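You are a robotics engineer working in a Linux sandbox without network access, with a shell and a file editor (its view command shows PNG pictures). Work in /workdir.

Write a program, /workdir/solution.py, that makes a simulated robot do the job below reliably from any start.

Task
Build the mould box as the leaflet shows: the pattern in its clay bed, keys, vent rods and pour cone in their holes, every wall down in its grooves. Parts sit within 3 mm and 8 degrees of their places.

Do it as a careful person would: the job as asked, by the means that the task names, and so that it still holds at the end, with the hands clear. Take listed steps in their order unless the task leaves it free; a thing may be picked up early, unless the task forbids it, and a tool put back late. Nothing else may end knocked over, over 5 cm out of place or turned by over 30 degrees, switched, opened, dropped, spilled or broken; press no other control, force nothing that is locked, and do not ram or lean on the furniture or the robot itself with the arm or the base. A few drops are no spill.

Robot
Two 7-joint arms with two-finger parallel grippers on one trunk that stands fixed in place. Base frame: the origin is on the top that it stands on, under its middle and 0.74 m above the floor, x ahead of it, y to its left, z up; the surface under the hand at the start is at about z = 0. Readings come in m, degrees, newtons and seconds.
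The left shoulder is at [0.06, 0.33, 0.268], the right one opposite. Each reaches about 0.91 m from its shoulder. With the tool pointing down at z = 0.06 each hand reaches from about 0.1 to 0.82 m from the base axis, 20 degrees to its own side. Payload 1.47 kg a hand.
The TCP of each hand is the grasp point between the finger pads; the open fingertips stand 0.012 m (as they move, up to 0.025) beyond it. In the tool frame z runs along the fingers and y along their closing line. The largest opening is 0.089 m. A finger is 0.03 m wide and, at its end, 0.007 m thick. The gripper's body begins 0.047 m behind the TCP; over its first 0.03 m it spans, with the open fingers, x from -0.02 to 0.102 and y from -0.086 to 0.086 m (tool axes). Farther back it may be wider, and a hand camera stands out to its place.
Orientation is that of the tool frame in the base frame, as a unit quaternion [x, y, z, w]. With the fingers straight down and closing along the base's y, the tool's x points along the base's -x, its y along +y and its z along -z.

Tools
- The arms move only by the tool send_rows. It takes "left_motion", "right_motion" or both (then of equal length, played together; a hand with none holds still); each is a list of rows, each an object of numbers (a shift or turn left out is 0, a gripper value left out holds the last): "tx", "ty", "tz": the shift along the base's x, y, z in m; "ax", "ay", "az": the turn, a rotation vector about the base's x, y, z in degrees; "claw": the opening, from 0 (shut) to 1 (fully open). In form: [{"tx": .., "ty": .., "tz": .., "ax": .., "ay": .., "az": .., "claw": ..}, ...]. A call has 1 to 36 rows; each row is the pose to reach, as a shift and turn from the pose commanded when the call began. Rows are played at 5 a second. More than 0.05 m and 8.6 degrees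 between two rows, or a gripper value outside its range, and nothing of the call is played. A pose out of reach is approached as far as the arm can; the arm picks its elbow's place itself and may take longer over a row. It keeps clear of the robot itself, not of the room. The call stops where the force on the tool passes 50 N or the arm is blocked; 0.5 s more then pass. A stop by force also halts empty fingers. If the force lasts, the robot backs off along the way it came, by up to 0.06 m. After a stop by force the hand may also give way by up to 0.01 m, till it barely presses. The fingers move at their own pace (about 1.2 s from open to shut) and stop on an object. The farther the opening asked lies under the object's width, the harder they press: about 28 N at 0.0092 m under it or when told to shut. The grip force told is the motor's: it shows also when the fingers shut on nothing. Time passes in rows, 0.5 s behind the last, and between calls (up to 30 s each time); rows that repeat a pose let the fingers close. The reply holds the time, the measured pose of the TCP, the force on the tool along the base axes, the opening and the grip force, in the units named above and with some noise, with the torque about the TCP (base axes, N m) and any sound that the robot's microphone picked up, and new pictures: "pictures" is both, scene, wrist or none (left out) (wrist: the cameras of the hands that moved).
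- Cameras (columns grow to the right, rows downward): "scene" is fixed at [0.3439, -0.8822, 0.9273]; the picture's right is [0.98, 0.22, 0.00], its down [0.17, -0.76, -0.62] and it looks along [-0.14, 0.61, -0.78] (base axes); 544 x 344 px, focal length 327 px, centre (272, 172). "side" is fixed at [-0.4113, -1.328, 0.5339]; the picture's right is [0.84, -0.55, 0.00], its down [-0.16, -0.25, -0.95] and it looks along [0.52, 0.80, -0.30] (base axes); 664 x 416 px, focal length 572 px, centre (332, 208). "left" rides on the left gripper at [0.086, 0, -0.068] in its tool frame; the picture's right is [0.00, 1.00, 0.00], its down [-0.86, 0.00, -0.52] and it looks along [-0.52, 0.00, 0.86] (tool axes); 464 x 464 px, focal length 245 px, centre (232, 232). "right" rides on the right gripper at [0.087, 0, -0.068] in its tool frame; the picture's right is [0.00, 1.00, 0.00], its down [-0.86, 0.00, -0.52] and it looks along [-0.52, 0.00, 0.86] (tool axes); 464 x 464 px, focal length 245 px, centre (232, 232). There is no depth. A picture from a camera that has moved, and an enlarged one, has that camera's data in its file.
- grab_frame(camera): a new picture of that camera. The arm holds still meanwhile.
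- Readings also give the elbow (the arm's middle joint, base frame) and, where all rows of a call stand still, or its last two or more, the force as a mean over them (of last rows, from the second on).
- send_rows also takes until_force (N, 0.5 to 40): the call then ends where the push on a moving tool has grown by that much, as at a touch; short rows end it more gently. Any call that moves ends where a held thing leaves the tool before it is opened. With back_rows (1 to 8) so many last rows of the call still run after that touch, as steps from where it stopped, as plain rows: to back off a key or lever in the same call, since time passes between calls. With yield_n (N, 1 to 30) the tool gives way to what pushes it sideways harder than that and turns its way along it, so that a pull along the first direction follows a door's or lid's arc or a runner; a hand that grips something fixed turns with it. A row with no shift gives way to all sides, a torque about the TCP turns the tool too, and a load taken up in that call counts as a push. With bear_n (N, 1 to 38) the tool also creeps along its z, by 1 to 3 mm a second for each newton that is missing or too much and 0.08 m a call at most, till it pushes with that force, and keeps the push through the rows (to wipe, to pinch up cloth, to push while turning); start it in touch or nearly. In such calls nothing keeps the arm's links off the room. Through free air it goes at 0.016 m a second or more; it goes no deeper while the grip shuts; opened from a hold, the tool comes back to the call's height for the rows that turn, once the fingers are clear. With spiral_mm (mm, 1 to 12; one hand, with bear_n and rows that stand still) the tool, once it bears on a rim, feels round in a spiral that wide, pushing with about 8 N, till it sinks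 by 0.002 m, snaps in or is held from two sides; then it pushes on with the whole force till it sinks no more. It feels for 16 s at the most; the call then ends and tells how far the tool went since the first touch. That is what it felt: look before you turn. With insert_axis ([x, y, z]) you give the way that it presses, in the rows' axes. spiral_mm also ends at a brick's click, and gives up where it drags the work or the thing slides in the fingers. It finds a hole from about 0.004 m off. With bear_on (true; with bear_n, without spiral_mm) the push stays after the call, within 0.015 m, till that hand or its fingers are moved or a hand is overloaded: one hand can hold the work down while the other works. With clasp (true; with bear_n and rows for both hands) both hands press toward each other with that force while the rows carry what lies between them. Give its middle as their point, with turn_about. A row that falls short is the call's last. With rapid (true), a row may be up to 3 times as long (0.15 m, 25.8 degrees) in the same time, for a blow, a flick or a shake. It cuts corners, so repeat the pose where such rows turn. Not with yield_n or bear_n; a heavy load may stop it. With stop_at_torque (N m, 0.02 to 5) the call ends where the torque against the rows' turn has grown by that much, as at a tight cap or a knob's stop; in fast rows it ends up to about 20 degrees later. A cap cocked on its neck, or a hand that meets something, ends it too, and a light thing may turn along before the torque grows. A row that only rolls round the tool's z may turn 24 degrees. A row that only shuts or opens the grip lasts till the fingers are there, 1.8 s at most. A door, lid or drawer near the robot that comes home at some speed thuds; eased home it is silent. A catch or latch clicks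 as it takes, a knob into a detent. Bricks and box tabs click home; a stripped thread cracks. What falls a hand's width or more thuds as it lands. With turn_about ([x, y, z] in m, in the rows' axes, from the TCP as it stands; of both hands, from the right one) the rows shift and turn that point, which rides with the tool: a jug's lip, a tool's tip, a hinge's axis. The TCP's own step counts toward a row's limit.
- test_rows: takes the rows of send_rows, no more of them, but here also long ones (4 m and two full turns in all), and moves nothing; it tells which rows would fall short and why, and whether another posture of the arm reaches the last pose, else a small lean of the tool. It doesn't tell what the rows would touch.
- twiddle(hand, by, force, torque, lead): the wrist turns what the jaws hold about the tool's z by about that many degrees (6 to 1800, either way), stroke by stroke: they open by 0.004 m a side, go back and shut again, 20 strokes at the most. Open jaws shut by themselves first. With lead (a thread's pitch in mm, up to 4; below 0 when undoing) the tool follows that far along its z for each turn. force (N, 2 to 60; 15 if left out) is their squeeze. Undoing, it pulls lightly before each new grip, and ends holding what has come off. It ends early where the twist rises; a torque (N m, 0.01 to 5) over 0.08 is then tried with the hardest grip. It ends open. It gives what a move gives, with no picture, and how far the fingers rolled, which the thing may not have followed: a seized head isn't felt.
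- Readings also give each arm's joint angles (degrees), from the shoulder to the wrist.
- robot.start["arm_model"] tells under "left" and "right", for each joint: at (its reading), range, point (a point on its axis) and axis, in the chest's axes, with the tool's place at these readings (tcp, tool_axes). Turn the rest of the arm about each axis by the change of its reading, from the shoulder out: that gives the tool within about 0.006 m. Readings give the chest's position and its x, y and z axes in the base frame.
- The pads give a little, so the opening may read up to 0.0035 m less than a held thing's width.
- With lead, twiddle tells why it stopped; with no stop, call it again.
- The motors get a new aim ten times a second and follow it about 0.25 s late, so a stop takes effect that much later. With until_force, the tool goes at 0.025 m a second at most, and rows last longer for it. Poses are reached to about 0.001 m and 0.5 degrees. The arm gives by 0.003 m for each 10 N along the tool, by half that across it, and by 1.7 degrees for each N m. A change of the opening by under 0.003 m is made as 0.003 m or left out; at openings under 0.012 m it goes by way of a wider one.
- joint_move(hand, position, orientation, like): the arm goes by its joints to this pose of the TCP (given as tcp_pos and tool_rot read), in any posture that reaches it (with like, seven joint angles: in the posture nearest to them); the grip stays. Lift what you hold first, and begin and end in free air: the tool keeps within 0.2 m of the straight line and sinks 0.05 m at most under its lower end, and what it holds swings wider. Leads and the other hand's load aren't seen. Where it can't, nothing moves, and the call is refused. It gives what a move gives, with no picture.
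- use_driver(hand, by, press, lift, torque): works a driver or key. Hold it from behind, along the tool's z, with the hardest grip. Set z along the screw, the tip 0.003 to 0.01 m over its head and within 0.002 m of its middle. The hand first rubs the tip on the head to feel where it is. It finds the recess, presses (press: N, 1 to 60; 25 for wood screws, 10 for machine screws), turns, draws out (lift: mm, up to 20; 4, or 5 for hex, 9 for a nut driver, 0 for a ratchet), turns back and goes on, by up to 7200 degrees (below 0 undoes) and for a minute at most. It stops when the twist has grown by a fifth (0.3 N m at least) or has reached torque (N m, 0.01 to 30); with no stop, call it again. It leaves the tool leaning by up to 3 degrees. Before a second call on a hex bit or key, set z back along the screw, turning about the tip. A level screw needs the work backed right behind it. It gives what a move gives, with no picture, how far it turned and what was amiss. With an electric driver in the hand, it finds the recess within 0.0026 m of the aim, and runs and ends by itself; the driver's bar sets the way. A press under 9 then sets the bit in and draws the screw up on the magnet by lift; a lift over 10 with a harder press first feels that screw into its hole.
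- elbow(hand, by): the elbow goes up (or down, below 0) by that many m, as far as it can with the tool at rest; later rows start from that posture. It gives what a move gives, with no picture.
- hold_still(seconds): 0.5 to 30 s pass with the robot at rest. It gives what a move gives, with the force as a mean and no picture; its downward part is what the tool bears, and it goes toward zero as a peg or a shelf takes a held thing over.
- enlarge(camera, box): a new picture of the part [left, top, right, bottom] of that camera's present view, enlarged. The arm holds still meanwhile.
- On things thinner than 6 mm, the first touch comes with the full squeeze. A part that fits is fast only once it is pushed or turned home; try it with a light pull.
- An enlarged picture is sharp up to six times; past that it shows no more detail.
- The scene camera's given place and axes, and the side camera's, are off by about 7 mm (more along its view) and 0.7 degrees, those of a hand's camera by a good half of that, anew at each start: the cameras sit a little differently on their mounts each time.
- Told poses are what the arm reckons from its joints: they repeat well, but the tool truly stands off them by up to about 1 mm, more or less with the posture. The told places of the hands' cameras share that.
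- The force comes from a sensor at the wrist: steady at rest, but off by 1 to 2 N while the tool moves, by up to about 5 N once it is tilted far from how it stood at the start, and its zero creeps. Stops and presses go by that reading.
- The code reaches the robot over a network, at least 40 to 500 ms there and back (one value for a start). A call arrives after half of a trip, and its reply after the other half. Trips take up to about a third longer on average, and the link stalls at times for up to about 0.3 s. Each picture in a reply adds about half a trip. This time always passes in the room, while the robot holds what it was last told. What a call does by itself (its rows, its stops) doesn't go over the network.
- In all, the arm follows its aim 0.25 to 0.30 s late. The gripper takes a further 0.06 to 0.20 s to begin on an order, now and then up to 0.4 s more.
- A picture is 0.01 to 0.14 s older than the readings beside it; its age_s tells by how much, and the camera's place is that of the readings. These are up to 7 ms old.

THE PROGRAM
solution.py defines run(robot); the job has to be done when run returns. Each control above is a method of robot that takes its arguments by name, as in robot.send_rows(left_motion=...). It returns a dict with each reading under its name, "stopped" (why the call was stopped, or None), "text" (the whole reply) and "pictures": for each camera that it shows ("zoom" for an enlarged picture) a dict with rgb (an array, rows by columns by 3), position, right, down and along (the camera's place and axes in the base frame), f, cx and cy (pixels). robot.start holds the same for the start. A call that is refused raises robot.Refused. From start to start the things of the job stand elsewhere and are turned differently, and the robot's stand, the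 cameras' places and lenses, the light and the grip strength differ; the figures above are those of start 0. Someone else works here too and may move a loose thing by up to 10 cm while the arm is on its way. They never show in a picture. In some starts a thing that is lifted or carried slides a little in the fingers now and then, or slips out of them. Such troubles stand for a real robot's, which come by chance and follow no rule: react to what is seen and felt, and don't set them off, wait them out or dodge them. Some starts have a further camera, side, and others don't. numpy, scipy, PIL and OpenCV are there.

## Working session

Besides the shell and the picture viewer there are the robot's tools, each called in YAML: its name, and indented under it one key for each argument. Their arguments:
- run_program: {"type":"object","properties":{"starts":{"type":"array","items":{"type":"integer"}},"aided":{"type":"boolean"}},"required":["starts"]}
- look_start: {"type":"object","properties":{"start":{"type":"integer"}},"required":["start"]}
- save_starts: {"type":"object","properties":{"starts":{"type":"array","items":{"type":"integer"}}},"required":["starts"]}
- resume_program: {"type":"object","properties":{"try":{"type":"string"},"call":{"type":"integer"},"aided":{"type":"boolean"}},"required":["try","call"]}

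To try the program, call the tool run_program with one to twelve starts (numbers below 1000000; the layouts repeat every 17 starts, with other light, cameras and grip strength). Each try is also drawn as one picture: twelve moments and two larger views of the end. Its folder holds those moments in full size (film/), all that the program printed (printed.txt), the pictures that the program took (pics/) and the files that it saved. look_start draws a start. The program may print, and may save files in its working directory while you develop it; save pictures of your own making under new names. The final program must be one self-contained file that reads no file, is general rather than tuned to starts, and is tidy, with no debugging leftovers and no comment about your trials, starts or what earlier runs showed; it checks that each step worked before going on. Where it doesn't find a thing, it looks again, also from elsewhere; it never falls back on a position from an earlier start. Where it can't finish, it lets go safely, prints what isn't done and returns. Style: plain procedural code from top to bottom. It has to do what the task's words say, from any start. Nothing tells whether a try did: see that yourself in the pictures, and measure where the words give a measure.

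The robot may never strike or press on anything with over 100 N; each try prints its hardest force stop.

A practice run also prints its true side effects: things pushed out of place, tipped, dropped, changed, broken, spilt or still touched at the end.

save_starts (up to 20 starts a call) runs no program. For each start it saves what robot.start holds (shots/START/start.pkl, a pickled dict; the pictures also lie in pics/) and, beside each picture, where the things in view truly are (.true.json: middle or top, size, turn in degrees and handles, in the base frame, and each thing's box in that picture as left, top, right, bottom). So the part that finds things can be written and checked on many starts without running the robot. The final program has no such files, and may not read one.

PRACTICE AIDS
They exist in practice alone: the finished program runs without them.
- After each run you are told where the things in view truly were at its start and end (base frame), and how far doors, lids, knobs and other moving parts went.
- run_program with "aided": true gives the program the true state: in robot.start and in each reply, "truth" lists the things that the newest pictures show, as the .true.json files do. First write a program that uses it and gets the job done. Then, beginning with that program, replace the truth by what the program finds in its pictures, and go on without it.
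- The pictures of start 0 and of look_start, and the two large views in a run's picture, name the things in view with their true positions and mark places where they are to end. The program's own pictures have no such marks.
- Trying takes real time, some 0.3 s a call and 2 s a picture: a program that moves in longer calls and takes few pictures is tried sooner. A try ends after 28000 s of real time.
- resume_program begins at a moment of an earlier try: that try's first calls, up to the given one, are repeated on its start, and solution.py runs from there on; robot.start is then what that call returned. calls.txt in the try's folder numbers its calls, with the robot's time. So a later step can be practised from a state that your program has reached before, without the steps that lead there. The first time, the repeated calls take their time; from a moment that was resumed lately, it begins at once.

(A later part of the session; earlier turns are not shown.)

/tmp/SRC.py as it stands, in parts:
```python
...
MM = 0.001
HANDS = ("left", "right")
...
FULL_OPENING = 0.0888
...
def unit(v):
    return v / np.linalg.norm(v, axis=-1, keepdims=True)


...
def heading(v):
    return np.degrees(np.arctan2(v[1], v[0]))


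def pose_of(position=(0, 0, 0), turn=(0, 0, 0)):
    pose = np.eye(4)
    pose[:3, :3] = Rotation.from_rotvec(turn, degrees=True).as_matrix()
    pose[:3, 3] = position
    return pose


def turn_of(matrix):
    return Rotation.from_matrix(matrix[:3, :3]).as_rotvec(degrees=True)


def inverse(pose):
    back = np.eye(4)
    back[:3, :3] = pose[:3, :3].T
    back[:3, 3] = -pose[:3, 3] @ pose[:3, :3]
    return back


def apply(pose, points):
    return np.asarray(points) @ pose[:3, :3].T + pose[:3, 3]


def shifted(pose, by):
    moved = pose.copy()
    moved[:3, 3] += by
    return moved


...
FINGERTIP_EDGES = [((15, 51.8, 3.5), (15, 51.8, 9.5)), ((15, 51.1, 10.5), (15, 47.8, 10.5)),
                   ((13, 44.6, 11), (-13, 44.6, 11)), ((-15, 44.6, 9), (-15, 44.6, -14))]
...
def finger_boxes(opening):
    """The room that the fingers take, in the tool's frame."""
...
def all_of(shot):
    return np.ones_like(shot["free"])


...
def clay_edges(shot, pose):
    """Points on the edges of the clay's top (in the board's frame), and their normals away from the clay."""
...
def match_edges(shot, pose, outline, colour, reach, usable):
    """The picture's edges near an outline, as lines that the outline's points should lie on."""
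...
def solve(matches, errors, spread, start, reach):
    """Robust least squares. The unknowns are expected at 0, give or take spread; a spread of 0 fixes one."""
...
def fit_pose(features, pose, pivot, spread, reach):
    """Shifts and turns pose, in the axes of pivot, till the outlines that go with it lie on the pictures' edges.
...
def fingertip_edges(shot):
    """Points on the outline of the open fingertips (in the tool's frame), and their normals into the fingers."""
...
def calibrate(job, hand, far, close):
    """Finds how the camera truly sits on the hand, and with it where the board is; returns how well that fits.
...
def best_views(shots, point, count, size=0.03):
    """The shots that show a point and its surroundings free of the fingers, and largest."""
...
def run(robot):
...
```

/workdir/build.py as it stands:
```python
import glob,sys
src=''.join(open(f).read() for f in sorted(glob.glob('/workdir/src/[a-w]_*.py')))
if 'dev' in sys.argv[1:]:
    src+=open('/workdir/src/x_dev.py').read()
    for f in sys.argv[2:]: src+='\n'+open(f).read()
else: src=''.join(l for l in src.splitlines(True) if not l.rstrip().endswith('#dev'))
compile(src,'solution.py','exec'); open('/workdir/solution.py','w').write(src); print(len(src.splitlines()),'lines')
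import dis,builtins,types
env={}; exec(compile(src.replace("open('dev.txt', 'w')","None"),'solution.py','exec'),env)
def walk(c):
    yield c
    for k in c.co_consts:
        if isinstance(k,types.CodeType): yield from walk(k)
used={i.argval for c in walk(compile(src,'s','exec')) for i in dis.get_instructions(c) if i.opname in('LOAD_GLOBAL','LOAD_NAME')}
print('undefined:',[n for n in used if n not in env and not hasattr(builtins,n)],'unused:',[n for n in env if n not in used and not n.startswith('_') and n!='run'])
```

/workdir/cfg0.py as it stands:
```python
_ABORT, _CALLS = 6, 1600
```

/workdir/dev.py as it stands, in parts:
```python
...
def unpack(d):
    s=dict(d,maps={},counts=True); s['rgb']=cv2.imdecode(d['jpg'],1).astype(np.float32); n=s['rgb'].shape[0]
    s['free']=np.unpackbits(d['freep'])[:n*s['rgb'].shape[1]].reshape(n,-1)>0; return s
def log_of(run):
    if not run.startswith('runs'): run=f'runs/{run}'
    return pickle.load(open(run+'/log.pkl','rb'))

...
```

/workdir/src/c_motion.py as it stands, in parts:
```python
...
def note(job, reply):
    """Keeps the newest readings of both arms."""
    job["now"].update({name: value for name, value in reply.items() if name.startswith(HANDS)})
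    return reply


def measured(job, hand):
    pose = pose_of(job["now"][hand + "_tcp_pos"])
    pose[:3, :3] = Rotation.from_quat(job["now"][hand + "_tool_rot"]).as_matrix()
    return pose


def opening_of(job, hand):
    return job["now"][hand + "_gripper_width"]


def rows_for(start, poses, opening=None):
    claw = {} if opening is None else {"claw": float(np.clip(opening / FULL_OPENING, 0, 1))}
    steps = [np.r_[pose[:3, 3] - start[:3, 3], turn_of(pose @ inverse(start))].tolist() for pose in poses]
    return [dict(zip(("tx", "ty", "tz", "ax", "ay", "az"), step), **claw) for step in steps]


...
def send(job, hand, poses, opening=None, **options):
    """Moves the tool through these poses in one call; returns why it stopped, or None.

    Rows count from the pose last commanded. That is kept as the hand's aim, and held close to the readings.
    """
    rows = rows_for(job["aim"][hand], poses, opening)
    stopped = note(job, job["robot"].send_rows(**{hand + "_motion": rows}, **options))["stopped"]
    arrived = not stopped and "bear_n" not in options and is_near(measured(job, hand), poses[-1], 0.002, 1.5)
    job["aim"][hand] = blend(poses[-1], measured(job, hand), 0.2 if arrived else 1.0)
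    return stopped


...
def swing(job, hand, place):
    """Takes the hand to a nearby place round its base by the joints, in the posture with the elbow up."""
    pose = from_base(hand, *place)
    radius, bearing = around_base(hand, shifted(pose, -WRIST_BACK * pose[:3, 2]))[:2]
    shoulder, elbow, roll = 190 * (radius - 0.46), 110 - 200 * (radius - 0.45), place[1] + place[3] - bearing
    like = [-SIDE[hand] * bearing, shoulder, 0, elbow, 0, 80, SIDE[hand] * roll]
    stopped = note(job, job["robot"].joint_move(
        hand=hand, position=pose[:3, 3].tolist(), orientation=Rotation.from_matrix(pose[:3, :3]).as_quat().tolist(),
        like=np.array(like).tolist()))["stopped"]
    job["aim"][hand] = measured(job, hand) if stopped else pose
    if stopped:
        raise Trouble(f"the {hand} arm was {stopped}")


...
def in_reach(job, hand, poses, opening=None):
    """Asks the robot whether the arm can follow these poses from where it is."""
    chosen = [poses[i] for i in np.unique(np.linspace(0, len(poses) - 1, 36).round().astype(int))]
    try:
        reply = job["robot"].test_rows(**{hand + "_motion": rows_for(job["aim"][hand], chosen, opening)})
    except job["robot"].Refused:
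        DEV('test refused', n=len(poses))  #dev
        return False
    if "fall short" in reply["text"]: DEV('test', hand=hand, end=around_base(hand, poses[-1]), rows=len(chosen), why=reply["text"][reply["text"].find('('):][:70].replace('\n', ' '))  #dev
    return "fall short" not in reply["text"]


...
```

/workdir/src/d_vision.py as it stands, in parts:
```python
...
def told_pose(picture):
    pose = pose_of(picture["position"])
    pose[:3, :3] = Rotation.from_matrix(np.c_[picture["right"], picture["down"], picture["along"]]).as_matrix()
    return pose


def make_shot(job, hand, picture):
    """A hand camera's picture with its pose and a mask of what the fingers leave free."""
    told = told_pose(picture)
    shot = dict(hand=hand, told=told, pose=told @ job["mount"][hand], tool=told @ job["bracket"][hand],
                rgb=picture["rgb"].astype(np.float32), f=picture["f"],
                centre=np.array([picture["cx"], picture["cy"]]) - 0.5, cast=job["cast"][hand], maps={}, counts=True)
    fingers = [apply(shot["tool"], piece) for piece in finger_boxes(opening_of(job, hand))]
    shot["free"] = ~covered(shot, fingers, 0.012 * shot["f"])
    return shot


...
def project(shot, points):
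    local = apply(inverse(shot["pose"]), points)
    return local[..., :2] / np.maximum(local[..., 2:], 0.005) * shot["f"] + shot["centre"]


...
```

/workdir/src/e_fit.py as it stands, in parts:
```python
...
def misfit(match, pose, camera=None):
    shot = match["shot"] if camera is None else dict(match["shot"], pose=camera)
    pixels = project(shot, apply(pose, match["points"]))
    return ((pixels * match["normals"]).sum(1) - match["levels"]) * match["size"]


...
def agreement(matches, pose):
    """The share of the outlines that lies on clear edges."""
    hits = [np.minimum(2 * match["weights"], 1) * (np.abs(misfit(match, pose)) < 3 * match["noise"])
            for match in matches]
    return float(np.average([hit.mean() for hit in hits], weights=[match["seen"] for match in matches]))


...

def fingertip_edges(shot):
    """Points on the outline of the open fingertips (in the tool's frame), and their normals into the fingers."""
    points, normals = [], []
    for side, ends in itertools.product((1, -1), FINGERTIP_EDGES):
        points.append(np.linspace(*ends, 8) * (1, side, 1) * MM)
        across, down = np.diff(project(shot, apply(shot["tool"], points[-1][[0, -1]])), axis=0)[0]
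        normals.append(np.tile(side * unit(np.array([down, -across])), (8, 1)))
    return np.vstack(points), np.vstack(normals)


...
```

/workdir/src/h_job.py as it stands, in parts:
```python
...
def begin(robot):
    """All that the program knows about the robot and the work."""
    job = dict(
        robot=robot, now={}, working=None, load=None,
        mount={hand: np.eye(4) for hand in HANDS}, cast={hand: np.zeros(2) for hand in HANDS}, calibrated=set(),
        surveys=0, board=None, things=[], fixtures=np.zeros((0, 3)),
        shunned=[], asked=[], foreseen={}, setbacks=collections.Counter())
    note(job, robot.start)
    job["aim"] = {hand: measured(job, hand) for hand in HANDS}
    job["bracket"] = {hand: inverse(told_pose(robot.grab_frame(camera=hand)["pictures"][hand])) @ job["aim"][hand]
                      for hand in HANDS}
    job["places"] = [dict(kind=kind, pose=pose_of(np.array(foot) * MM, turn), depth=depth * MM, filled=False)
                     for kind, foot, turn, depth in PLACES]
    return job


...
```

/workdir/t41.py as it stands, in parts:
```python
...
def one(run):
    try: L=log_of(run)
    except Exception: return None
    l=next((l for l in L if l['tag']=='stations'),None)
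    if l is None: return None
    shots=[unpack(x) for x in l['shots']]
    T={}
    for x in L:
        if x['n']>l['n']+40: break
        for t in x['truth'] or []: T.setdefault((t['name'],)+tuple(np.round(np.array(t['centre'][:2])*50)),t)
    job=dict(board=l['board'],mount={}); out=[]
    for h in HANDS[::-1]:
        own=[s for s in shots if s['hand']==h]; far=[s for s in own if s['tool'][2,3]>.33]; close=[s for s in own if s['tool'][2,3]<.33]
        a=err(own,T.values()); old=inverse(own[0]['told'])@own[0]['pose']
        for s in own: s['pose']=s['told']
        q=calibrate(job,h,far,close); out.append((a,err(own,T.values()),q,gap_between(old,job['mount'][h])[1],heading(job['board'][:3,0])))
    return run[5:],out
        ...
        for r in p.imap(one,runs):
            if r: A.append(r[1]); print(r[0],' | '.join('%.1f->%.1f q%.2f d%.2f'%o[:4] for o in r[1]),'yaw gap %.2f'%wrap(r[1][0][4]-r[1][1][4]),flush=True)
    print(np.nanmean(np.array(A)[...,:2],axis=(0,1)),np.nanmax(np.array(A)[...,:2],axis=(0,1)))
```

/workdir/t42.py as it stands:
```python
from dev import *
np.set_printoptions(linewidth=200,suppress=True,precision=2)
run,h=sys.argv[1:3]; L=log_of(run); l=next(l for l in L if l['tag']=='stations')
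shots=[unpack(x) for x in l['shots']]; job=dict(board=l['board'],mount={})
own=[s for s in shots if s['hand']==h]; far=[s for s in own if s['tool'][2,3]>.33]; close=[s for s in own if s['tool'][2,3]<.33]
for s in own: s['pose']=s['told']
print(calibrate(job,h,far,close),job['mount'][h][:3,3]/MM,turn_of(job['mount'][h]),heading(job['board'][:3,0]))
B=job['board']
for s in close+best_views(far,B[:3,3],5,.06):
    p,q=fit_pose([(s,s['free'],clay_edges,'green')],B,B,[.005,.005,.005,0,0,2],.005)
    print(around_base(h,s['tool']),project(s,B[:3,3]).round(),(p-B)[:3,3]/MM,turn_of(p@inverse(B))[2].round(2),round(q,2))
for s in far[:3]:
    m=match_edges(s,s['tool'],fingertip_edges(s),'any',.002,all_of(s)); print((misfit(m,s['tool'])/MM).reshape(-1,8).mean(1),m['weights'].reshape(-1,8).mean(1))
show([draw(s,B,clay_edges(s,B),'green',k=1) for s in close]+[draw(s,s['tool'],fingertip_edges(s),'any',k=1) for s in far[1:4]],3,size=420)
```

```bash
cd /workdir && cp -r src src_v6 && cat dev.py && OMP_NUM_THREADS=1 python3 t42.py runs/030_start212 left; OMP_NUM_THREADS=1 python3 t42.py 030_start212 left; ls runs | tail -40; nproc
```

```text
import pickle,glob,sys,time
import numpy as np
from PIL import Image
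SRC=''.join(open(f).read() for f in sorted(glob.glob('/workdir/src/[a-w]_*.py')))
exec(compile(SRC,'/tmp/SRC.py','exec'))
def DEV(*a,**k): pass
open('/tmp/SRC.py','w').write(SRC)
NAME={'small bottle pattern':'pattern','mould key':'key','vent rod':'rod','pour cone':'cone','corner post':'post','short box wall':'short wall','long box wall':'long wall'}
def true_pose(t):
    k=NAME[t['name']]; T=pose_of(t['centre'],(0,0,t['yaw']))@pose_of(turn=(0,t['tilt'],0))@pose_of((0,0,-PARTS[k]['length']/2)); return k,T
def show(ims,cols,name='view/s.png',size=None,labels=None):
    out=[]
    for i,im in enumerate(ims):
        im=np.asarray(im)
        if im.ndim==2: im=np.dstack([im*255.]*3)
        im=np.clip(im,0,255).astype(np.uint8)
        if size: im=cv2.resize(im,(size,int(size*im.shape[0]/im.shape[1])),interpolation=cv2.INTER_AREA if size<im.shape[1] else cv2.INTER_CUBIC)
        im=np.ascontiguousarray(im)
        if labels: cv2.putText(im,str(labels[i]),(3,13),0,0.42,(255,255,0),1,cv2.LINE_AA)
        out.append(im)
    while len(out)%cols: out.append(out[0]*0)
    Image.fromarray(np.vstack([np.hstack(out[i:i+cols]) for i in range(0,len(out),cols)])).save(name)
RUNS=['runs/008_start13']+[f'runs/009_start{s}' for s in (17,18,20,25,27,29)]
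def load(run):
    L=pickle.load(open(run+'/log.pkl','rb'))
    job=dict(mount={h:np.eye(4) for h in HANDS},cast={h:np.zeros(2) for h in HANDS})
    st=L[0]['start']; job['now']=st; job['bracket']={h:inverse(told_pose(st['pictures'][h]))@measured(job,h) for h in HANDS}
    shots=[]
    for l in L:
        if 'st' not in l: shots.append(None); continue
        job['now']=l['st']; s=make_shot(job,l['hand'],l['pic']); s['tag']=l['tag']; s['truth']=l.get('truth'); shots.append(s)
    return job,L,shots
def set_cast(job,shots):
    g=np.array([(x,y,0) for x in np.arange(.15,.5,.01) for y in np.arange(-.4,.4,.01)])
    for h in HANDS:
        v=[]
        for t in shots:
            if t and t['hand']==h and t['f']<300:
                a,bb,l=log_colour(t); uv=project(t,g); ok=sample(t['free'],uv)>.99; v.append(np.c_[sample(a,uv),sample(bb,uv)][ok])
        if v: job['cast'][h][:]=np.median(np.vstack(v),0)
def draw(shot,pose,outline,colour,reach=0.001,k=2,crop=None,gain=1.3):
    im=cv2.resize(np.clip(shot['rgb']*gain,0,255).astype(np.uint8),None,fx=k,fy=k,interpolation=cv2.INTER_CUBIC)
    pts,n=outline; uv=project(shot,apply(pose,pts))
    off,w=trace(shot,uv,n,max(2,reach/pixel_size(shot,pose[:3,3])),colour,np.ones_like(shot['free']))
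    for p,ww in zip(uv,w):
        cv2.circle(im,tuple(np.int32(((p+.5)*k-.5)*16)),10,(255,255,0) if ww>.25 else (255,0,255),-1,cv2.LINE_AA,4)
    if crop:
        c=((uv.min(0)+uv.max(0))/2*k).astype(int); r=int(np.ptp(uv,axis=0).max()*k*crop/2)+4
        im=cv2.getRectSubPix(im,(2*r,2*r),tuple(map(float,c)))
    return im
def compare(kind,pose,truth):
    best=None
    for t in truth:
        if NAME.get(t['name'])==kind:
            k,T=true_pose(t); d=(middle(k,pose)-middle(k,T))*1000
            a=np.degrees(np.arccos(np.clip(pose[:3,2]@T[:3,2],-1,1)))
            y=heading(pose[:3,0])-t['yaw']; y=(y+45)%90-45 if kind=='post' else (y+90)%180-90 if kind in WALLS else 0
            if best is None or np.linalg.norm(d)<best[0]: best=(np.linalg.norm(d),d.round(1).tolist(),round(float(a),1),round(float(y),1))
    return best[1:] if best else None
def unpack(d):
    s=dict(d,maps={},counts=True); s['rgb']=cv2.imdecode(d['jpg'],1).astype(np.float32); n=s['rgb'].shape[0]
    s['free']=np.unpackbits(d['freep'])[:n*s['rgb'].shape[1]].reshape(n,-1)>0; return s
def log_of(run):
    if not run.startswith('runs'): run=f'runs/{run}'
    return pickle.load(open(run+'/log.pkl','rb'))

def draw_features(F,pose,k=2,gain=1.3):
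    s=F[0][0]; im=cv2.resize(np.clip(s['rgb']*gain,0,255).astype(np.uint8),None,fx=k,fy=k,interpolation=cv2.INTER_CUBIC)
    for shot,usable,outline,colour in F:
        m=match_edges(shot,pose,outline(shot,pose),colour,.001,usable)
        if m:
            for p,ww,e in zip(project(shot,apply(pose,m['points'])),m['weights'],misfit(m,pose)):
                cv2.circle(im,tuple(np.int32(((p+.5)*k-.5)*16)),12,(255,0,255) if ww<.25 else (255,255,0) if abs(e)<.0005 else (0,255,255),-1,cv2.LINE_AA,4)
    return im
0.8357633242285158 [ 0.11  0.85 -3.61] [-0.03 -0.04 -0.11] -78.7719213857111
[   0.4   -37.      0.2  -115.27    0.01] [231. 138.] [ 1.01 -0.03 -0.16] 0.05 1.0
[  0.34 -42.47   0.2   -0.09  -0.02] [232. 137.] [-0.61  0.86  0.02] 0.01 1.0
[  0.4  -47.99   0.2  115.53   0.  ] [233. 138.] [-1.19 -0.42 -0.16] 0.01 1.0
[  0.41 -41.97   0.38 -49.79  15.01] [244. 205.] [0.04 0.05 1.34] -0.06 1.0
[  0.41 -10.     0.38 -49.86  14.98] [341. 141.] [1.31 0.3  1.36] -0.06 1.0
[  0.41 -67.96   0.38 -49.84  14.77] [204. 275.] [-1.21  0.25  1.02] -0.09 0.99
[  0.59 -34.94   0.38 -50.06  15.14] [326. 245.] [ 0.24 -0.58  0.6 ] -0.13 0.99
[  0.57   5.05   0.38 -49.92  15.17] [452. 189.] [ 1.83 -0.26  0.85] -0.12 0.96
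[-0.04 -0.05 -0.1  -0.02 -0.05  0.05 -0.08 -0.09] [1. 1. 1. 1. 1. 1. 1. 1.]
[ 0.02 -0.06 -0.1  -0.05 -0.03  0.09  0.02 -0.08] [1. 1. 1. 1. 1. 1. 1. 1.]
[ 0.15 -0.07 -0.07 -0.05 -0.02  0.1   0.02 -0.05] [1. 1. 1. 1. 1. 1. 1. 1.]
0.8357633242285158 [ 0.11  0.85 -3.61] [-0.03 -0.04 -0.11] -78.7719213857111
[   0.4   -37.      0.2  -115.27    0.01] [231. 138.] [ 1.01 -0.03 -0.16] 0.05 1.0
[  0.34 -42.47   0.2   -0.09  -0.02] [232. 137.] [-0.61  0.86  0.02] 0.01 1.0
[  0.4  -47.99   0.2  115.53   0.  ] [233. 138.] [-1.19 -0.42 -0.16] 0.01 1.0
[  0.41 -41.97   0.38 -49.79  15.01] [244. 205.] [0.04 0.05 1.34] -0.06 1.0
[  0.41 -10.     0.38 -49.86  14.98] [341. 141.] [1.31 0.3  1.36] -0.06 1.0
[  0.41 -67.96   0.38 -49.84  14.77] [204. 275.] [-1.21  0.25  1.02] -0.09 0.99
[  0.59 -34.94   0.38 -50.06  15.14] [326. 245.] [ 0.24 -0.58  0.6 ] -0.13 0.99
[  0.57   5.05   0.38 -49.92  15.17] [452. 189.] [ 1.83 -0.26  0.85] -0.12 0.96
[-0.04 -0.05 -0.1  -0.02 -0.05  0.05 -0.08 -0.09] [1. 1. 1. 1. 1. 1. 1. 1.]
[ 0.02 -0.06 -0.1  -0.05 -0.03  0.09  0.02 -0.08] [1. 1. 1. 1. 1. 1. 1. 1.]
[ 0.15 -0.07 -0.07 -0.05 -0.02  0.1   0.02 -0.05] [1. 1. 1. 1. 1. 1. 1. 1.]
024_start98
025_start13
026_start102
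026_start105
026_start106
026_start108
026_start109
026_start111
026_start113
026_start115
026_start116
026_start118
027_start119
027_start121
027_start122
027_start124
027_start130
027_start132
028_start200
028_start201
028_start202
028_start203
028_start204
028_start205
028_start206
028_start207
028_start208
028_start209
029_start210
029_start211
029_start212
029_start213
029_start214
029_start215
029_start216
029_start217
029_start218
029_start219
030_start206
030_start212
2
```

```bash
cd /workdir; cat > t43.py <<'E'
from dev import *
from multiprocessing import Pool
np.set_printoptions(linewidth=200,suppress=True,precision=2)
def one(run):
    try: L=log_of(run)
    except Exception: return ''
    l=next((l for l in L if l['tag']=='stations'),None)
    if l is None: return ''
    shots=[unpack(x) for x in l['shots']]; job=dict(board=l['board'],mount={}); out=''
    for h in HANDS:
        own=[s for s in shots if s['hand']==h]; far=[s for s in own if s['tool'][2,3]>.33]; close=[s for s in own if s['tool'][2,3]<.33]
        for s in own: s['pose']=s['told']
        calibrate(job,h,far,close); B=job['board']
        views=close+best_views(far,B[:3,3],5,.06); M=[]; V=[]
        for s in views:
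            p,q=fit_pose([(s,s['free'],clay_edges,'green')],B,B,[.005,.005,.005,1,1,2],.005)
            if q>.6: M.append(match_edges(s,p,clay_edges(s,p),'green',.001,s['free'])); V.append(s)
        n=len(M)
        M+=[match_edges(s,s['tool'],fingertip_edges(s),'any',.001,all_of(s)) for s in far]
        def errors(x):
            board=B@pose_of((x[0],x[1],0),(0,0,x[2])); mount=pose_of(x[3:6],x[6:9]); e=[]
            for i,m in enumerate(M):
                s=m['shot']; P=shifted(board,x[12+3*i:15+3*i]) if i<n else s['tool']
                loc=apply(inverse(s['told']@mount)@P,m['points']); u=loc[:,:2]/loc[:,2:]
                u=u*(1+x[9]+x[10]*(u**2).sum(1,keepdims=True))
                e.append((((u*s['f']+s['centre'])*m['normals']).sum(1)-m['levels']+x[11])*m['size'])
            return np.concatenate(e)
        for ex in ([0,0,0],[.02,.05,0],[0,0,.5],[.02,.05,.5]):
            sp=np.array([.01,.01,3,.004,.004,.005,.5,.5,.5]+ex+[.0004]*3*n); x=np.zeros(len(sp))
            for r in (.02,.005,.002): x=solve(M,errors,sp,x,r)
            out+=f"{run[5:]} {h[0]} t{x[3:6]/MM} r{x[6:9]} f%{x[9]*100:.2f} k{x[10]:.3f} b{x[11]:.2f} sway {np.sqrt((x[12:]**2).mean())/MM:.2f} med {np.median(np.abs(errors(x)))/MM:.3f}\n"
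    return out
if __name__=='__main__':
    with Pool(2) as p:
        for r in p.imap(one,['runs/030_start212','runs/030_start206','runs/027_start119','runs/027_start121']): print(r,end='')
E
time OMP_NUM_THREADS=1 python3 t43.py
```

```text
030_start212 l t[ 0.11  0.87 -3.63] r[-0.02 -0.04 -0.11] f%0.00 k0.000 b0.00 sway 0.42 med 0.154
030_start212 l t[ 0.19  0.88 -3.41] r[-0.01 -0.07 -0.11] f%-0.14 k-0.001 b0.00 sway 0.39 med 0.157
030_start212 l t[ 0.15  0.9  -3.68] r[-0.02 -0.05 -0.1 ] f%0.00 k0.000 b0.09 sway 0.43 med 0.139
030_start212 l t[ 0.27  0.92 -3.36] r[-0.02 -0.1  -0.1 ] f%-0.22 k-0.002 b0.10 sway 0.40 med 0.139
030_start212 r t[-4.27  0.38 -4.55] r[ 0.01  0.1  -0.1 ] f%0.00 k0.000 b0.00 sway 0.14 med 0.090
030_start212 r t[-4.26  0.38 -4.53] r[ 0.02  0.09 -0.1 ] f%-0.03 k0.000 b0.00 sway 0.14 med 0.090
030_start212 r t[-4.28  0.39 -4.57] r[ 0.01  0.1  -0.1 ] f%0.00 k0.000 b0.03 sway 0.15 med 0.086
030_start212 r t[-4.28  0.38 -4.49] r[ 0.01  0.1  -0.1 ] f%-0.08 k0.000 b0.04 sway 0.14 med 0.086
030_start206 l t[ 4.64  2.42 11.49] r[ 0.03 -0.03 -0.  ] f%0.00 k0.000 b0.00 sway 0.19 med 0.099
030_start206 l t[ 4.63  2.43 11.45] r[ 0.04 -0.03 -0.  ] f%0.03 k0.000 b0.00 sway 0.19 med 0.098
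030_start206 l t[ 4.64  2.39 11.52] r[ 0.03 -0.03 -0.  ] f%0.00 k0.000 b-0.07 sway 0.19 med 0.105
030_start206 l t[ 4.59  2.43 11.38] r[ 0.05 -0.01 -0.01] f%0.10 k0.001 b-0.08 sway 0.18 med 0.104
030_start206 r t[ 3.52  2.26 -9.46] r[ 0.47 -0.14 -0.24] f%0.00 k0.000 b0.00 sway 0.14 med 0.127
030_start206 r t[ 3.51  2.27 -9.39] r[ 0.47 -0.13 -0.25] f%-0.09 k0.001 b0.00 sway 0.14 med 0.128
030_start206 r t[ 3.52  2.31 -9.53] r[ 0.47 -0.13 -0.24] f%0.00 k0.000 b0.11 sway 0.15 med 0.106
030_start206 r t[ 3.39  2.33 -9.27] r[ 0.48 -0.08 -0.25] f%-0.23 k0.000 b0.12 sway 0.12 med 0.108
027_start119 l t[ 0.72  0.05 -1.57] r[ 0.36 -0.28 -0.28] f%0.00 k0.000 b0.00 sway 0.15 med 0.116
027_start119 l t[ 0.8  -0.12 -0.99] r[ 0.27 -0.32 -0.27] f%-0.43 k-0.001 b0.00 sway 0.14 med 0.114
027_start119 l t[ 0.73 -0.01 -1.5 ] r[ 0.36 -0.29 -0.28] f%0.00 k0.000 b-0.13 sway 0.14 med 0.116
027_start119 l t[ 0.77 -0.11 -1.08] r[ 0.3  -0.31 -0.27] f%-0.34 k-0.000 b-0.11 sway 0.11 med 0.109
027_start119 r t[ 1.67 -5.73 -1.73] r[0.18 0.11 0.12] f%0.00 k0.000 b0.00 sway 0.11 med 0.107
027_start119 r t[ 1.69 -5.72 -1.74] r[0.18 0.11 0.12] f%-0.02 k0.001 b0.00 sway 0.11 med 0.108
027_start119 r t[ 1.67 -5.71 -1.75] r[0.18 0.11 0.12] f%0.00 k0.000 b0.04 sway 0.12 med 0.101
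027_start119 r t[ 1.66 -5.7  -1.71] r[0.19 0.12 0.12] f%-0.07 k0.001 b0.04 sway 0.11 med 0.101
027_start121 l t[  1.13  -0.25 -12.09] r[ 0.28  0.54 -0.13] f%0.00 k0.000 b0.00 sway 0.18 med 0.122
027_start121 l t[  1.27  -0.37 -11.66] r[ 0.21  0.48 -0.12] f%-0.25 k-0.002 b0.00 sway 0.15 med 0.115
027_start121 l t[  1.13  -0.3  -12.02] r[ 0.27  0.53 -0.13] f%0.00 k0.000 b-0.10 sway 0.16 med 0.124
027_start121 l t[  1.22  -0.38 -11.76] r[ 0.23  0.5  -0.12] f%-0.17 k-0.002 b-0.08 sway 0.14 med 0.114
027_start121 r t[0.39 1.78 7.75] r[-0.07 -0.44 -0.25] f%0.00 k0.000 b0.00 sway 0.23 med 0.113
027_start121 r t[0.21 1.81 8.11] r[-0.06 -0.36 -0.27] f%-0.37 k0.000 b0.00 sway 0.18 med 0.115
027_start121 r t[0.39 1.77 7.77] r[-0.07 -0.44 -0.25] f%0.00 k0.000 b-0.04 sway 0.22 med 0.115
027_start121 r t[0.23 1.8  8.09] r[-0.06 -0.37 -0.26] f%-0.34 k0.000 b-0.02 sway 0.18 med 0.117
real	0m20.319s
user	0m36.864s
sys	0m0.602s
```

```bash
cd /workdir && sed -e "s/M+=\[match_edges(s,s\['tool'\].*/pass/" -e "s/for ex in (.*):/for ex in ([0,0,0],[0,0,.5]):/" t43.py > t44.py && OMP_NUM_THREADS=1 python3 t44.py
```

```text
030_start212 l t[ 0.72 -0.17 -4.14] r[-0.11 -0.13  0.15] f%0.00 k0.000 b0.00 sway 0.10 med 0.168
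030_start212 l t[ 0.79 -0.08 -4.39] r[-0.1  -0.15  0.14] f%0.00 k0.000 b0.14 sway 0.09 med 0.129
030_start212 r t[-4.46 -0.01 -4.74] r[-0.04  0.12 -0.16] f%0.00 k0.000 b0.00 sway 0.06 med 0.102
030_start212 r t[-4.49  0.04 -4.88] r[-0.04  0.13 -0.16] f%0.00 k0.000 b0.07 sway 0.06 med 0.092
030_start206 l t[ 5.29  2.08 11.38] r[ 0.01 -0.12  0.02] f%0.00 k0.000 b0.00 sway 0.07 med 0.108
030_start206 l t[ 5.29  2.08 11.38] r[ 0.01 -0.12  0.02] f%0.00 k0.000 b0.00 sway 0.07 med 0.108
030_start206 r t[ 3.42  1.64 -9.69] r[ 0.38 -0.1  -0.25] f%0.00 k0.000 b0.00 sway 0.07 med 0.148
030_start206 r t[ 3.38  1.65 -9.94] r[ 0.37 -0.09 -0.23] f%0.00 k0.000 b0.14 sway 0.07 med 0.119
027_start119 l t[ 0.78 -0.07 -2.14] r[ 0.33 -0.31 -0.19] f%0.00 k0.000 b0.00 sway 0.07 med 0.122
027_start119 l t[ 0.77 -0.14 -2.01] r[ 0.32 -0.31 -0.2 ] f%0.00 k0.000 b-0.07 sway 0.08 med 0.118
027_start119 r t[ 1.39 -6.06 -1.75] r[0.13 0.15 0.14] f%0.00 k0.000 b0.00 sway 0.08 med 0.119
027_start119 r t[ 1.36 -6.06 -1.87] r[0.13 0.16 0.15] f%0.00 k0.000 b0.07 sway 0.08 med 0.115
027_start121 l t[  1.53   0.13 -12.68] r[ 0.31  0.45 -0.05] f%0.00 k0.000 b0.00 sway 0.05 med 0.119
027_start121 l t[  1.51   0.06 -12.56] r[ 0.31  0.46 -0.04] f%0.00 k0.000 b-0.05 sway 0.05 med 0.115
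027_start121 r t[0.08 0.85 7.11] r[-0.25 -0.36 -0.14] f%0.00 k0.000 b0.00 sway 0.09 med 0.125
027_start121 r t[0.06 0.85 7.04] r[-0.25 -0.35 -0.14] f%0.00 k0.000 b0.04 sway 0.10 med 0.125
```

View /workdir/view/s.png

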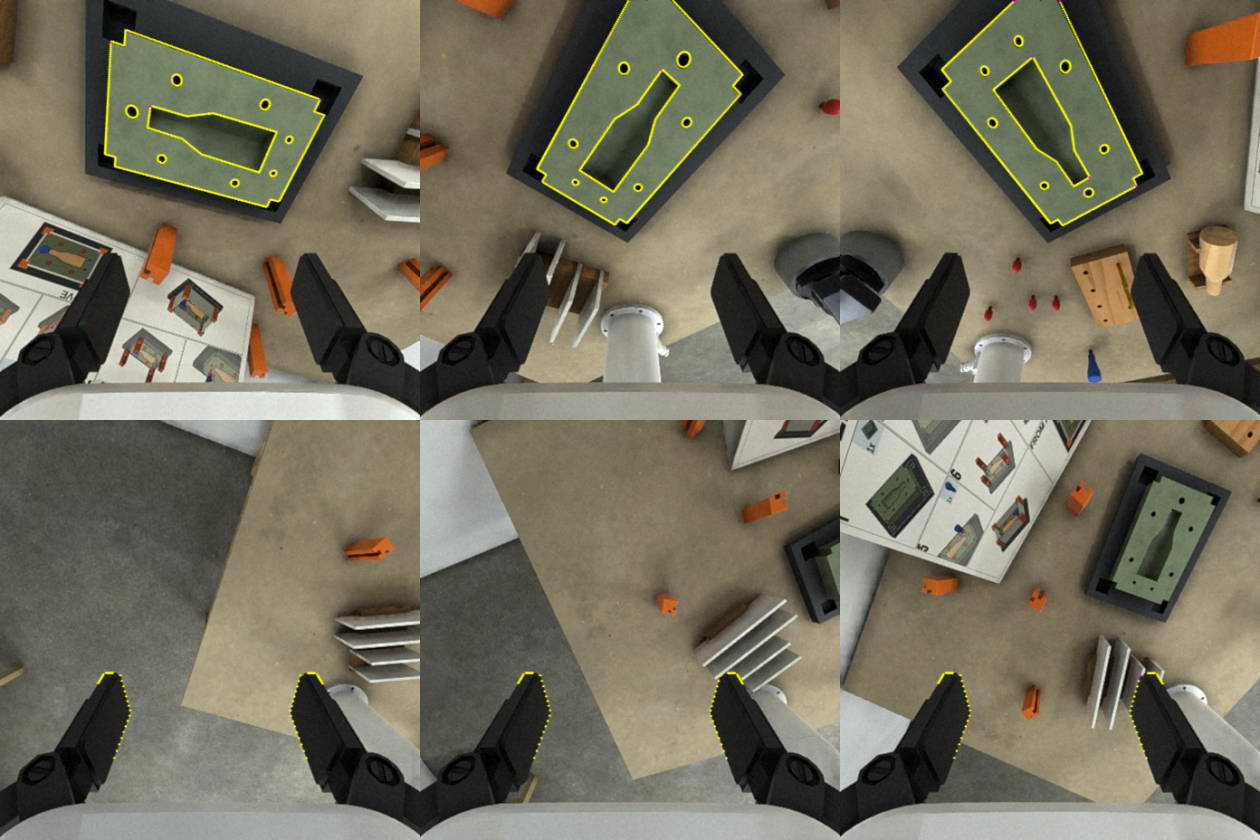

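```bash
cd /workdir && cat ed.py && cat > p22.py <<'E'
from ed import *
import re
def rep(f,a,b):
    s=open('src/'+f).read(); assert s.count(a)==1,(f,a,s.count(a)); open('src/'+f,'w').write(s.replace(a,b))
rep('c_motion.py','''def measured(job, hand):
    pose = pose_of(job["now"][hand + "_tcp_pos"])
    pose[:3, :3] = Rotation.from_quat(job["now"][hand + "_tool_rot"]).as_matrix()
    return pose
''','''def measured(job, hand):
    """The tool's true pose, which stands off the told one by the hand's offset."""
    pose = pose_of(job["now"][hand + "_tcp_pos"])
    pose[:3, :3] = Rotation.from_quat(job["now"][hand + "_tool_rot"]).as_matrix()
    return pose @ pose_of(job["offset"][hand])


def told_position(job, hand, pose):
    return apply(pose, -job["offset"][hand])
''')
rep('c_motion.py','''def rows_for(start, poses, opening=None):
    claw = {} if opening is None else {"claw": float(np.clip(opening / FULL_OPENING, 0, 1))}
    steps = [np.r_[pose[:3, 3] - start[:3, 3], turn_of(pose @ inverse(start))].tolist() for pose in poses]
    return [dict(zip(("tx", "ty", "tz", "ax", "ay", "az"), step), **claw) for step in steps]
''','''def motion_for(job, hand, poses, opening=None):
    """The argument of a call that takes the hand from its aim through these poses."""
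    start = job["aim"][hand]
    claw = {} if opening is None else {"claw": float(np.clip(opening / FULL_OPENING, 0, 1))}
    steps = [np.r_[told_position(job, hand, pose) - told_position(job, hand, start), turn_of(pose @ inverse(start))]
             for pose in poses]
    rows = [dict(zip(("tx", "ty", "tz", "ax", "ay", "az"), step.tolist()), **claw) for step in steps]
    return {hand + "_motion": rows}
''')
rep('c_motion.py','''    rows = rows_for(job["aim"][hand], poses, opening)
    stopped = note(job, job["robot"].send_rows(**{hand + "_motion": rows}, **options))["stopped"]
''','''    stopped = note(job, job["robot"].send_rows(**motion_for(job, hand, poses, opening), **options))["stopped"]
''')
rep('c_motion.py','''        hand=hand, position=pose[:3, 3].tolist(), orientation=Rotation.from_matrix(pose[:3, :3]).as_quat().tolist(),
        like=np.array(like).tolist()))["stopped"]
''','''        hand=hand, position=told_position(job, hand, pose).tolist(),
        orientation=Rotation.from_matrix(pose[:3, :3]).as_quat().tolist(), like=np.array(like).tolist()))["stopped"]
''')
rep('c_motion.py','''test_rows(**{hand + "_motion": rows_for(job["aim"][hand], chosen, opening)})''','''test_rows(**motion_for(job, hand, chosen, opening))''')
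rep('d_vision.py','''    told = told_pose(picture)
    shot = dict(hand=hand, told=told, pose=told @ job["mount"][hand], tool=told @ job["bracket"][hand],
                rgb=picture["rgb"].astype(np.float32), f=picture["f"],
                centre=np.array([picture["cx"], picture["cy"]]) - 0.5, cast=job["cast"][hand], maps={}, counts=True)
    fingers = [apply(shot["tool"], piece) for piece in finger_boxes(opening_of(job, hand))]
''','''    told = told_pose(picture)
    tool = told @ job["bracket"][hand] @ pose_of(job["offset"][hand])
    shot = dict(hand=hand, told=told, pose=told @ job["mount"][hand], tool=tool, rgb=picture["rgb"].astype(np.float32),
                f=picture["f"], centre=np.array([picture["cx"], picture["cy"]]) - 0.5, cast=job["cast"][hand],
                maps={}, counts=True)
    fingers = [apply(tool, piece) for piece in finger_boxes(opening_of(job, hand))]
''')
rep('h_job.py','''        mount={hand: np.eye(4) for hand in HANDS}, cast={hand: np.zeros(2) for hand in HANDS}, calibrated=set(),
''','''        mount={hand: np.eye(4) for hand in HANDS}, offset={hand: np.zeros(3) for hand in HANDS},
        cast={hand: np.zeros(2) for hand in HANDS}, calibrated=set(),
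''')
s=open('src/e_fit.py').read(); i=s.index('def fingertip_edges(shot):')
s=s[:i]+'''def fingertip_edges(shot, tool):
    """Points on the outline of the open fingertips (in the tool's frame), and their normals into the fingers."""
    points, normals = [], []
    for side, ends in itertools.product((1, -1), FINGERTIP_EDGES):
        points.append(np.linspace(*ends, 8) * (1, side, 1) * MM)
        across, down = np.diff(project(shot, apply(tool, points[-1][[0, -1]])), axis=0)[0]
        normals.append(np.tile(side * unit(np.array([down, -across])), (8, 1)))
    return np.vstack(points), np.vstack(normals)


def calibrate(job, hand, far, close):
    """Finds how the camera and the fingers truly sit on the hand, and where the board is; returns how well that fits.

    The close shots show the board, each with the wrist turned differently. The far ones show the open fingers, and
    some the board from aside, which tells a turn of the camera from a turn of the board.
    The unknowns: the board's shift and turn, the camera's, the hand's offset, and how the arm sways in each view.
    """
    def unpack(x):
        board = job["board"] @ pose_of((x[0], x[1], 0), (0, 0, x[2]))
        tools = [shot["told"] @ job["bracket"][hand] @ pose_of(x[9:12]) for shot in far]
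        return [shifted(board, sway) for sway in x[12:].reshape(-1, 3)], tools, pose_of(x[3:6], x[6:9])

    def errors(x):
        boards, tools, mount = unpack(x)
        return np.concatenate([misfit(match, pose, match["shot"]["told"] @ mount)
                               for match, pose in zip(matches, boards + tools) if match])

    views = close + best_views(far, job["board"][:3, 3], 5, 0.06)
    spread = [0.01, 0.01, 3, 0.004, 0.004, 0.007, 0.5, 0.5, 0.5, 0.0006, 0.0006, 0.0004] + [0.0002] * 3 * len(views)
    x = np.zeros(len(spread))
    for reach in np.array([7, 6, 4, 3, 2, 1.5, 1, 1]) * MM:
        boards, tools, mount = unpack(x)
        matches = []
        for shot in far + close:
            shot["pose"] = shot["told"] @ mount
        for shot, board in zip(views, boards):
            score = 1.0
            if reach > 5 * MM:
                features = [(shot, shot["free"], clay_edges, "green")]
                board, score = fit_pose(features, board, board, [0.01, 0.01, 0.01, 1, 1, 3], 0.012)
            match = match_edges(shot, board, clay_edges(shot, board), "green", min(reach, 4 * MM), shot["free"])
            matches.append(match if score > 0.5 else None)
        for shot, tool in zip(far, tools) if reach < 5 * MM else []:
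            matches.append(match_edges(shot, tool, fingertip_edges(shot, tool), "any", reach, all_of(shot)))
        if sum(match is not None for match in matches[:len(close)]) < 2:
            return 0.0
        x = solve([match for match in matches if match], errors, spread, x, 3 * reach)
    job["board"], job["mount"][hand] = job["board"] @ pose_of((x[0], x[1], 0), (0, 0, x[2])), unpack(x)[2]
    job["aim"][hand], job["offset"][hand] = job["aim"][hand] @ pose_of(x[9:12] - job["offset"][hand]), x[9:12]
    for shot in far + close:
        shot["pose"] = shot["told"] @ job["mount"][hand]
    return agreement([match for match in matches[:len(close)] if match], job["board"])
'''
open('src/e_fit.py','w').write(s)
E
python3 p22.py && grep -n "rows_for\|_tcp_pos" src/*.py
python3 - <<'E'
s=open('/workdir/t41.py').read()
s=s.replace("job=dict(board=l['board'],mount={})","job=dict(board=l['board'],mount={},bracket={},aim={h:np.eye(4) for h in HANDS},offset={h:np.zeros(3) for h in HANDS})")
s=s.replace("        for s in own: s['pose']=s['told']\n","        for s in own: s['pose']=s['told']\n        job['bracket'][h]=inverse(own[0]['told'])@own[0]['tool']\n")
s=s.replace("heading(job['board'][:3,0])))","heading(job['board'][:3,0]),*job['offset'][h]/MM,*job['board'][:2,3]/MM))")
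s=s.replace("'%.1f->%.1f q%.2f d%.2f'%o[:4]","'%.1f->%.1f q%.2f d%.2f o %4.1f %4.1f %4.1f'%(o[:4]+o[5:8])")
s=s.replace(",flush=True",",'%.1f'%np.hypot(*np.subtract(r[1][0][8:],r[1][1][8:])),flush=True")
s+="    print(np.array(A)[...,5:8].mean((0,1)),np.array(A)[...,5:8].std((0,1)))\n"
open('/workdir/t45.py','w').write(s)
E
time OMP_NUM_THREADS=1 python3 t45.py 2>&1 | grep -v -i "warn\|return"
```

```text
def sub(f,*pairs):
    p='/workdir/src/'+f+'.py' if '.' not in f else '/workdir/'+f; s=open(p).read()
    for a,b in zip(pairs[::2],pairs[1::2]):
        assert a in s,('missing',f,a[:70]); s=s.replace(a,b)
    open(p,'w').write(s)
def between(f,start,end,new):
    p='/workdir/src/'+f+'.py'; s=open(p).read(); a=s.index(start); b=len(s) if end is None else s.index(end,a+1)
    open(p,'w').write(s[:a]+new+s[b:])
src/c_motion.py:23:    pose = pose_of(job["now"][hand + "_tcp_pos"])
src/x_dev.py:40:                    _p('   !!', _J['n'], r['stopped'], snd, r[h + '_tcp_pos'])
030_start212 0.7->0.6 q1.00 d0.14 o  0.4 -0.2 -0.1 | 3.4->1.1 q1.00 d0.69 o  1.3  0.7 -0.2 yaw gap -0.31 0.6
030_start206 1.1->0.9 q1.00 d0.19 o  0.5  0.1 -0.0 | 1.0->0.8 q0.99 d0.23 o  0.4  0.4  0.0 yaw gap -0.10 0.3
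027_start132 1.0->0.8 q1.00 d0.08 o  0.3 -0.1  0.0 | 1.0->1.0 q1.00 d0.11 o  0.3 -0.3 -0.3 yaw gap 0.05 0.6
027_start130 0.9->0.7 q1.00 d0.14 o  0.3 -0.2  0.0 | 0.6->0.5 q1.00 d0.06 o  0.2  0.0  0.1 yaw gap 0.03 0.4
027_start124 0.6->0.6 q1.00 d0.02 o  0.1 -0.3  0.3 | 1.0->0.7 q0.99 d0.09 o  0.2 -0.1 -0.2 yaw gap 0.01 0.5
027_start122 0.7->0.6 q0.99 d0.10 o  0.4 -0.3 -0.1 | 0.6->0.5 q1.00 d0.09 o  0.4  0.1 -0.0 yaw gap 0.04 0.7
027_start121 0.9->0.6 q1.00 d0.21 o  0.8  0.1 -0.2 | 0.8->0.6 q1.00 d0.15 o  0.1  0.2 -0.5 yaw gap -0.02 0.2
027_start119 0.8->0.4 q1.00 d0.13 o  0.3 -0.1  0.1 | 0.7->0.6 q0.99 d0.08 o  0.4  0.1 -0.4 yaw gap -0.04 0.8
026_start118 0.7->0.5 q1.00 d0.06 o  0.1  0.2 -0.2 | 1.5->1.0 q1.00 d0.15 o  0.3 -0.0  0.0 yaw gap 0.09 0.6
026_start116 1.4->1.3 q1.00 d0.17 o  0.4 -0.1 -0.1 | 0.9->0.8 q1.00 d0.13 o  0.4  0.0 -0.0 yaw gap -0.10 1.0
026_start115 2.2->2.2 q1.00 d0.15 o  0.2  0.1 -0.1 | 0.6->0.9 q1.00 d0.08 o  0.6 -0.2  0.4 yaw gap 0.24 1.1
026_start113 1.1->1.1 q1.00 d0.17 o -0.2 -0.3 -0.2 | 1.6->1.3 q1.00 d0.25 o  0.5 -0.4 -0.6 yaw gap 0.07 1.5
026_start111 0.9->0.8 q1.00 d0.03 o  0.1 -0.0 -0.2 | 0.9->0.8 q1.00 d0.21 o  0.4 -0.2  0.2 yaw gap -0.05 0.9
026_start109 0.4->0.4 q1.00 d0.06 o  0.1 -0.0  0.1 | 0.7->0.3 q1.00 d0.08 o  0.5 -0.1 -0.5 yaw gap -0.03 0.2
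026_start108 1.6->1.5 q1.00 d0.11 o -0.0 -0.2 -0.4 | 1.1->1.0 q1.00 d0.19 o -0.0 -0.5  0.2 yaw gap 0.13 1.6
026_start106 1.1->0.8 q1.00 d0.15 o  0.4  0.3 -0.4 | 1.0->0.8 q1.00 d0.10 o  0.3 -0.0  0.4 yaw gap -0.15 0.9
026_start105 0.6->0.5 q1.00 d0.11 o  0.4  0.1 -0.2 | 0.8->0.7 q1.00 d0.10 o  0.3  0.1 -0.2 yaw gap -0.03 0.2
026_start102 0.8->0.6 q1.00 d0.22 o  0.7  0.2  0.0 | 0.8->0.6 q0.99 d0.09 o  0.3  0.1  0.1 yaw gap 0.04 0.5
024_start98 1.3->1.1 q1.00 d0.12 o  0.2 -0.3  0.6 | 1.3->0.8 q1.00 d0.15 o  0.4  0.2 -0.3 yaw gap 0.03 0.6
024_start97 0.7->0.9 q1.00 d0.13 o  0.4  0.4  0.3 | 0.8->0.9 q0.99 d0.15 o  0.6  0.1 -0.2 yaw gap -0.07 0.6
024_start95 1.5->1.7 q1.00 d0.09 o  0.2 -0.2  0.1 | 2.8->2.1 q1.00 d0.22 o  0.4  0.1 -0.1 yaw gap 0.07 2.3
024_start93 1.0->0.9 q1.00 d0.20 o  0.6  0.1 -0.0 | 1.6->1.1 q1.00 d0.11 o  0.0 -0.1 -0.0 yaw gap -0.04 0.6
024_start91 0.8->0.9 q1.00 d0.21 o  0.3  0.4 -0.1 | 0.9->0.9 q1.00 d0.06 o  0.1 -0.0  0.4 yaw gap -0.06 0.3
024_start90 1.1->0.8 q1.00 d0.16 o  0.4  0.1 -0.1 | 0.7->0.8 q1.00 d0.16 o  0.5 -0.1 -0.2 yaw gap -0.07 0.3
024_start87 0.7->0.7 q1.00 d0.07 o  0.3  0.1 -0.5 | 0.8->0.7 q0.99 d0.10 o  0.1  0.3 -0.6 yaw gap 0.05 0.3
024_start86 1.8->1.5 q1.00 d0.16 o  0.6 -0.2 -0.0 | 2.0->1.7 q1.00 d0.09 o -0.2 -0.1  0.3 yaw gap 0.26 1.2
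024_start85 0.7->0.6 q1.00 d0.10 o  0.4 -0.0  0.0 | 0.6->0.5 q1.00 d0.12 o  0.2 -0.5  0.1 yaw gap 0.02 0.6
024_start100 0.9->0.7 q1.00 d0.13 o  0.5  0.1  0.0 | 0.8->0.7 q1.00 d0.06 o  0.2  0.1 -0.8 yaw gap 0.05 0.4
[1.06137057 0.87350586] [3.44017877 2.17956638]
[ 0.32584597 -0.01021471 -0.0791779 ] [0.24324994 0.22639615 0.27571645]
real	1m27.863s
user	2m48.206s
sys	0m1.888s
```

```bash
cd /workdir && python3 build.py dev cfg0.py && cat lg.sh summ.py | head -60
```

```text
2097 lines
undefined: [] unused: []
#!/bin/bash
# usage: lg.sh run from to
grep -v -E "notches|locate|stations|\] board|calibrated|\] wall|\] test|final|\] bed|\] level" runs/$1/dev.txt | awk -v a=$2 -v b=$3 '{if(match($0,/^\[[0-9]+/)) n=substr($0,2,RLENGTH-1)+0; if(n>=a&&n<=b) print}' | grep -v -E "inspect.* q 0\.0" | sed -E "s/ cpu [0-9]+//; s/'(text|kind|short)': //g; s/; the commanded pose is now the measured one//; s/\.0([],])/\1/g; s/, /,/g" | cut -c1-${4:-170}
import json,pickle,sys
for s in range(17):
    d=pickle.load(open(f'shots/{s}/start.pkl','rb'))
    t=json.load(open(f'shots/{s}/pics/000_scene.true.json'))['things']
    print('==',s,list(d['pictures']),d['left_tcp_pos'],d['right_tcp_pos'],d['left_tool_rot'],d['right_tool_rot'], d['chest position'], d['pictures']['scene']['position'])
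    from collections import OrderedDict
    g=OrderedDict()
    for x in t:
        g.setdefault((x['name'],tuple(x['size']),x['tilt'],tuple(x['foot_top_z'])),[]).append((x['centre'][0],x['centre'][1],int(x['yaw'])))
    for k,v in g.items(): print('  ',k[0],k[1],k[2],k[3],*v)
```

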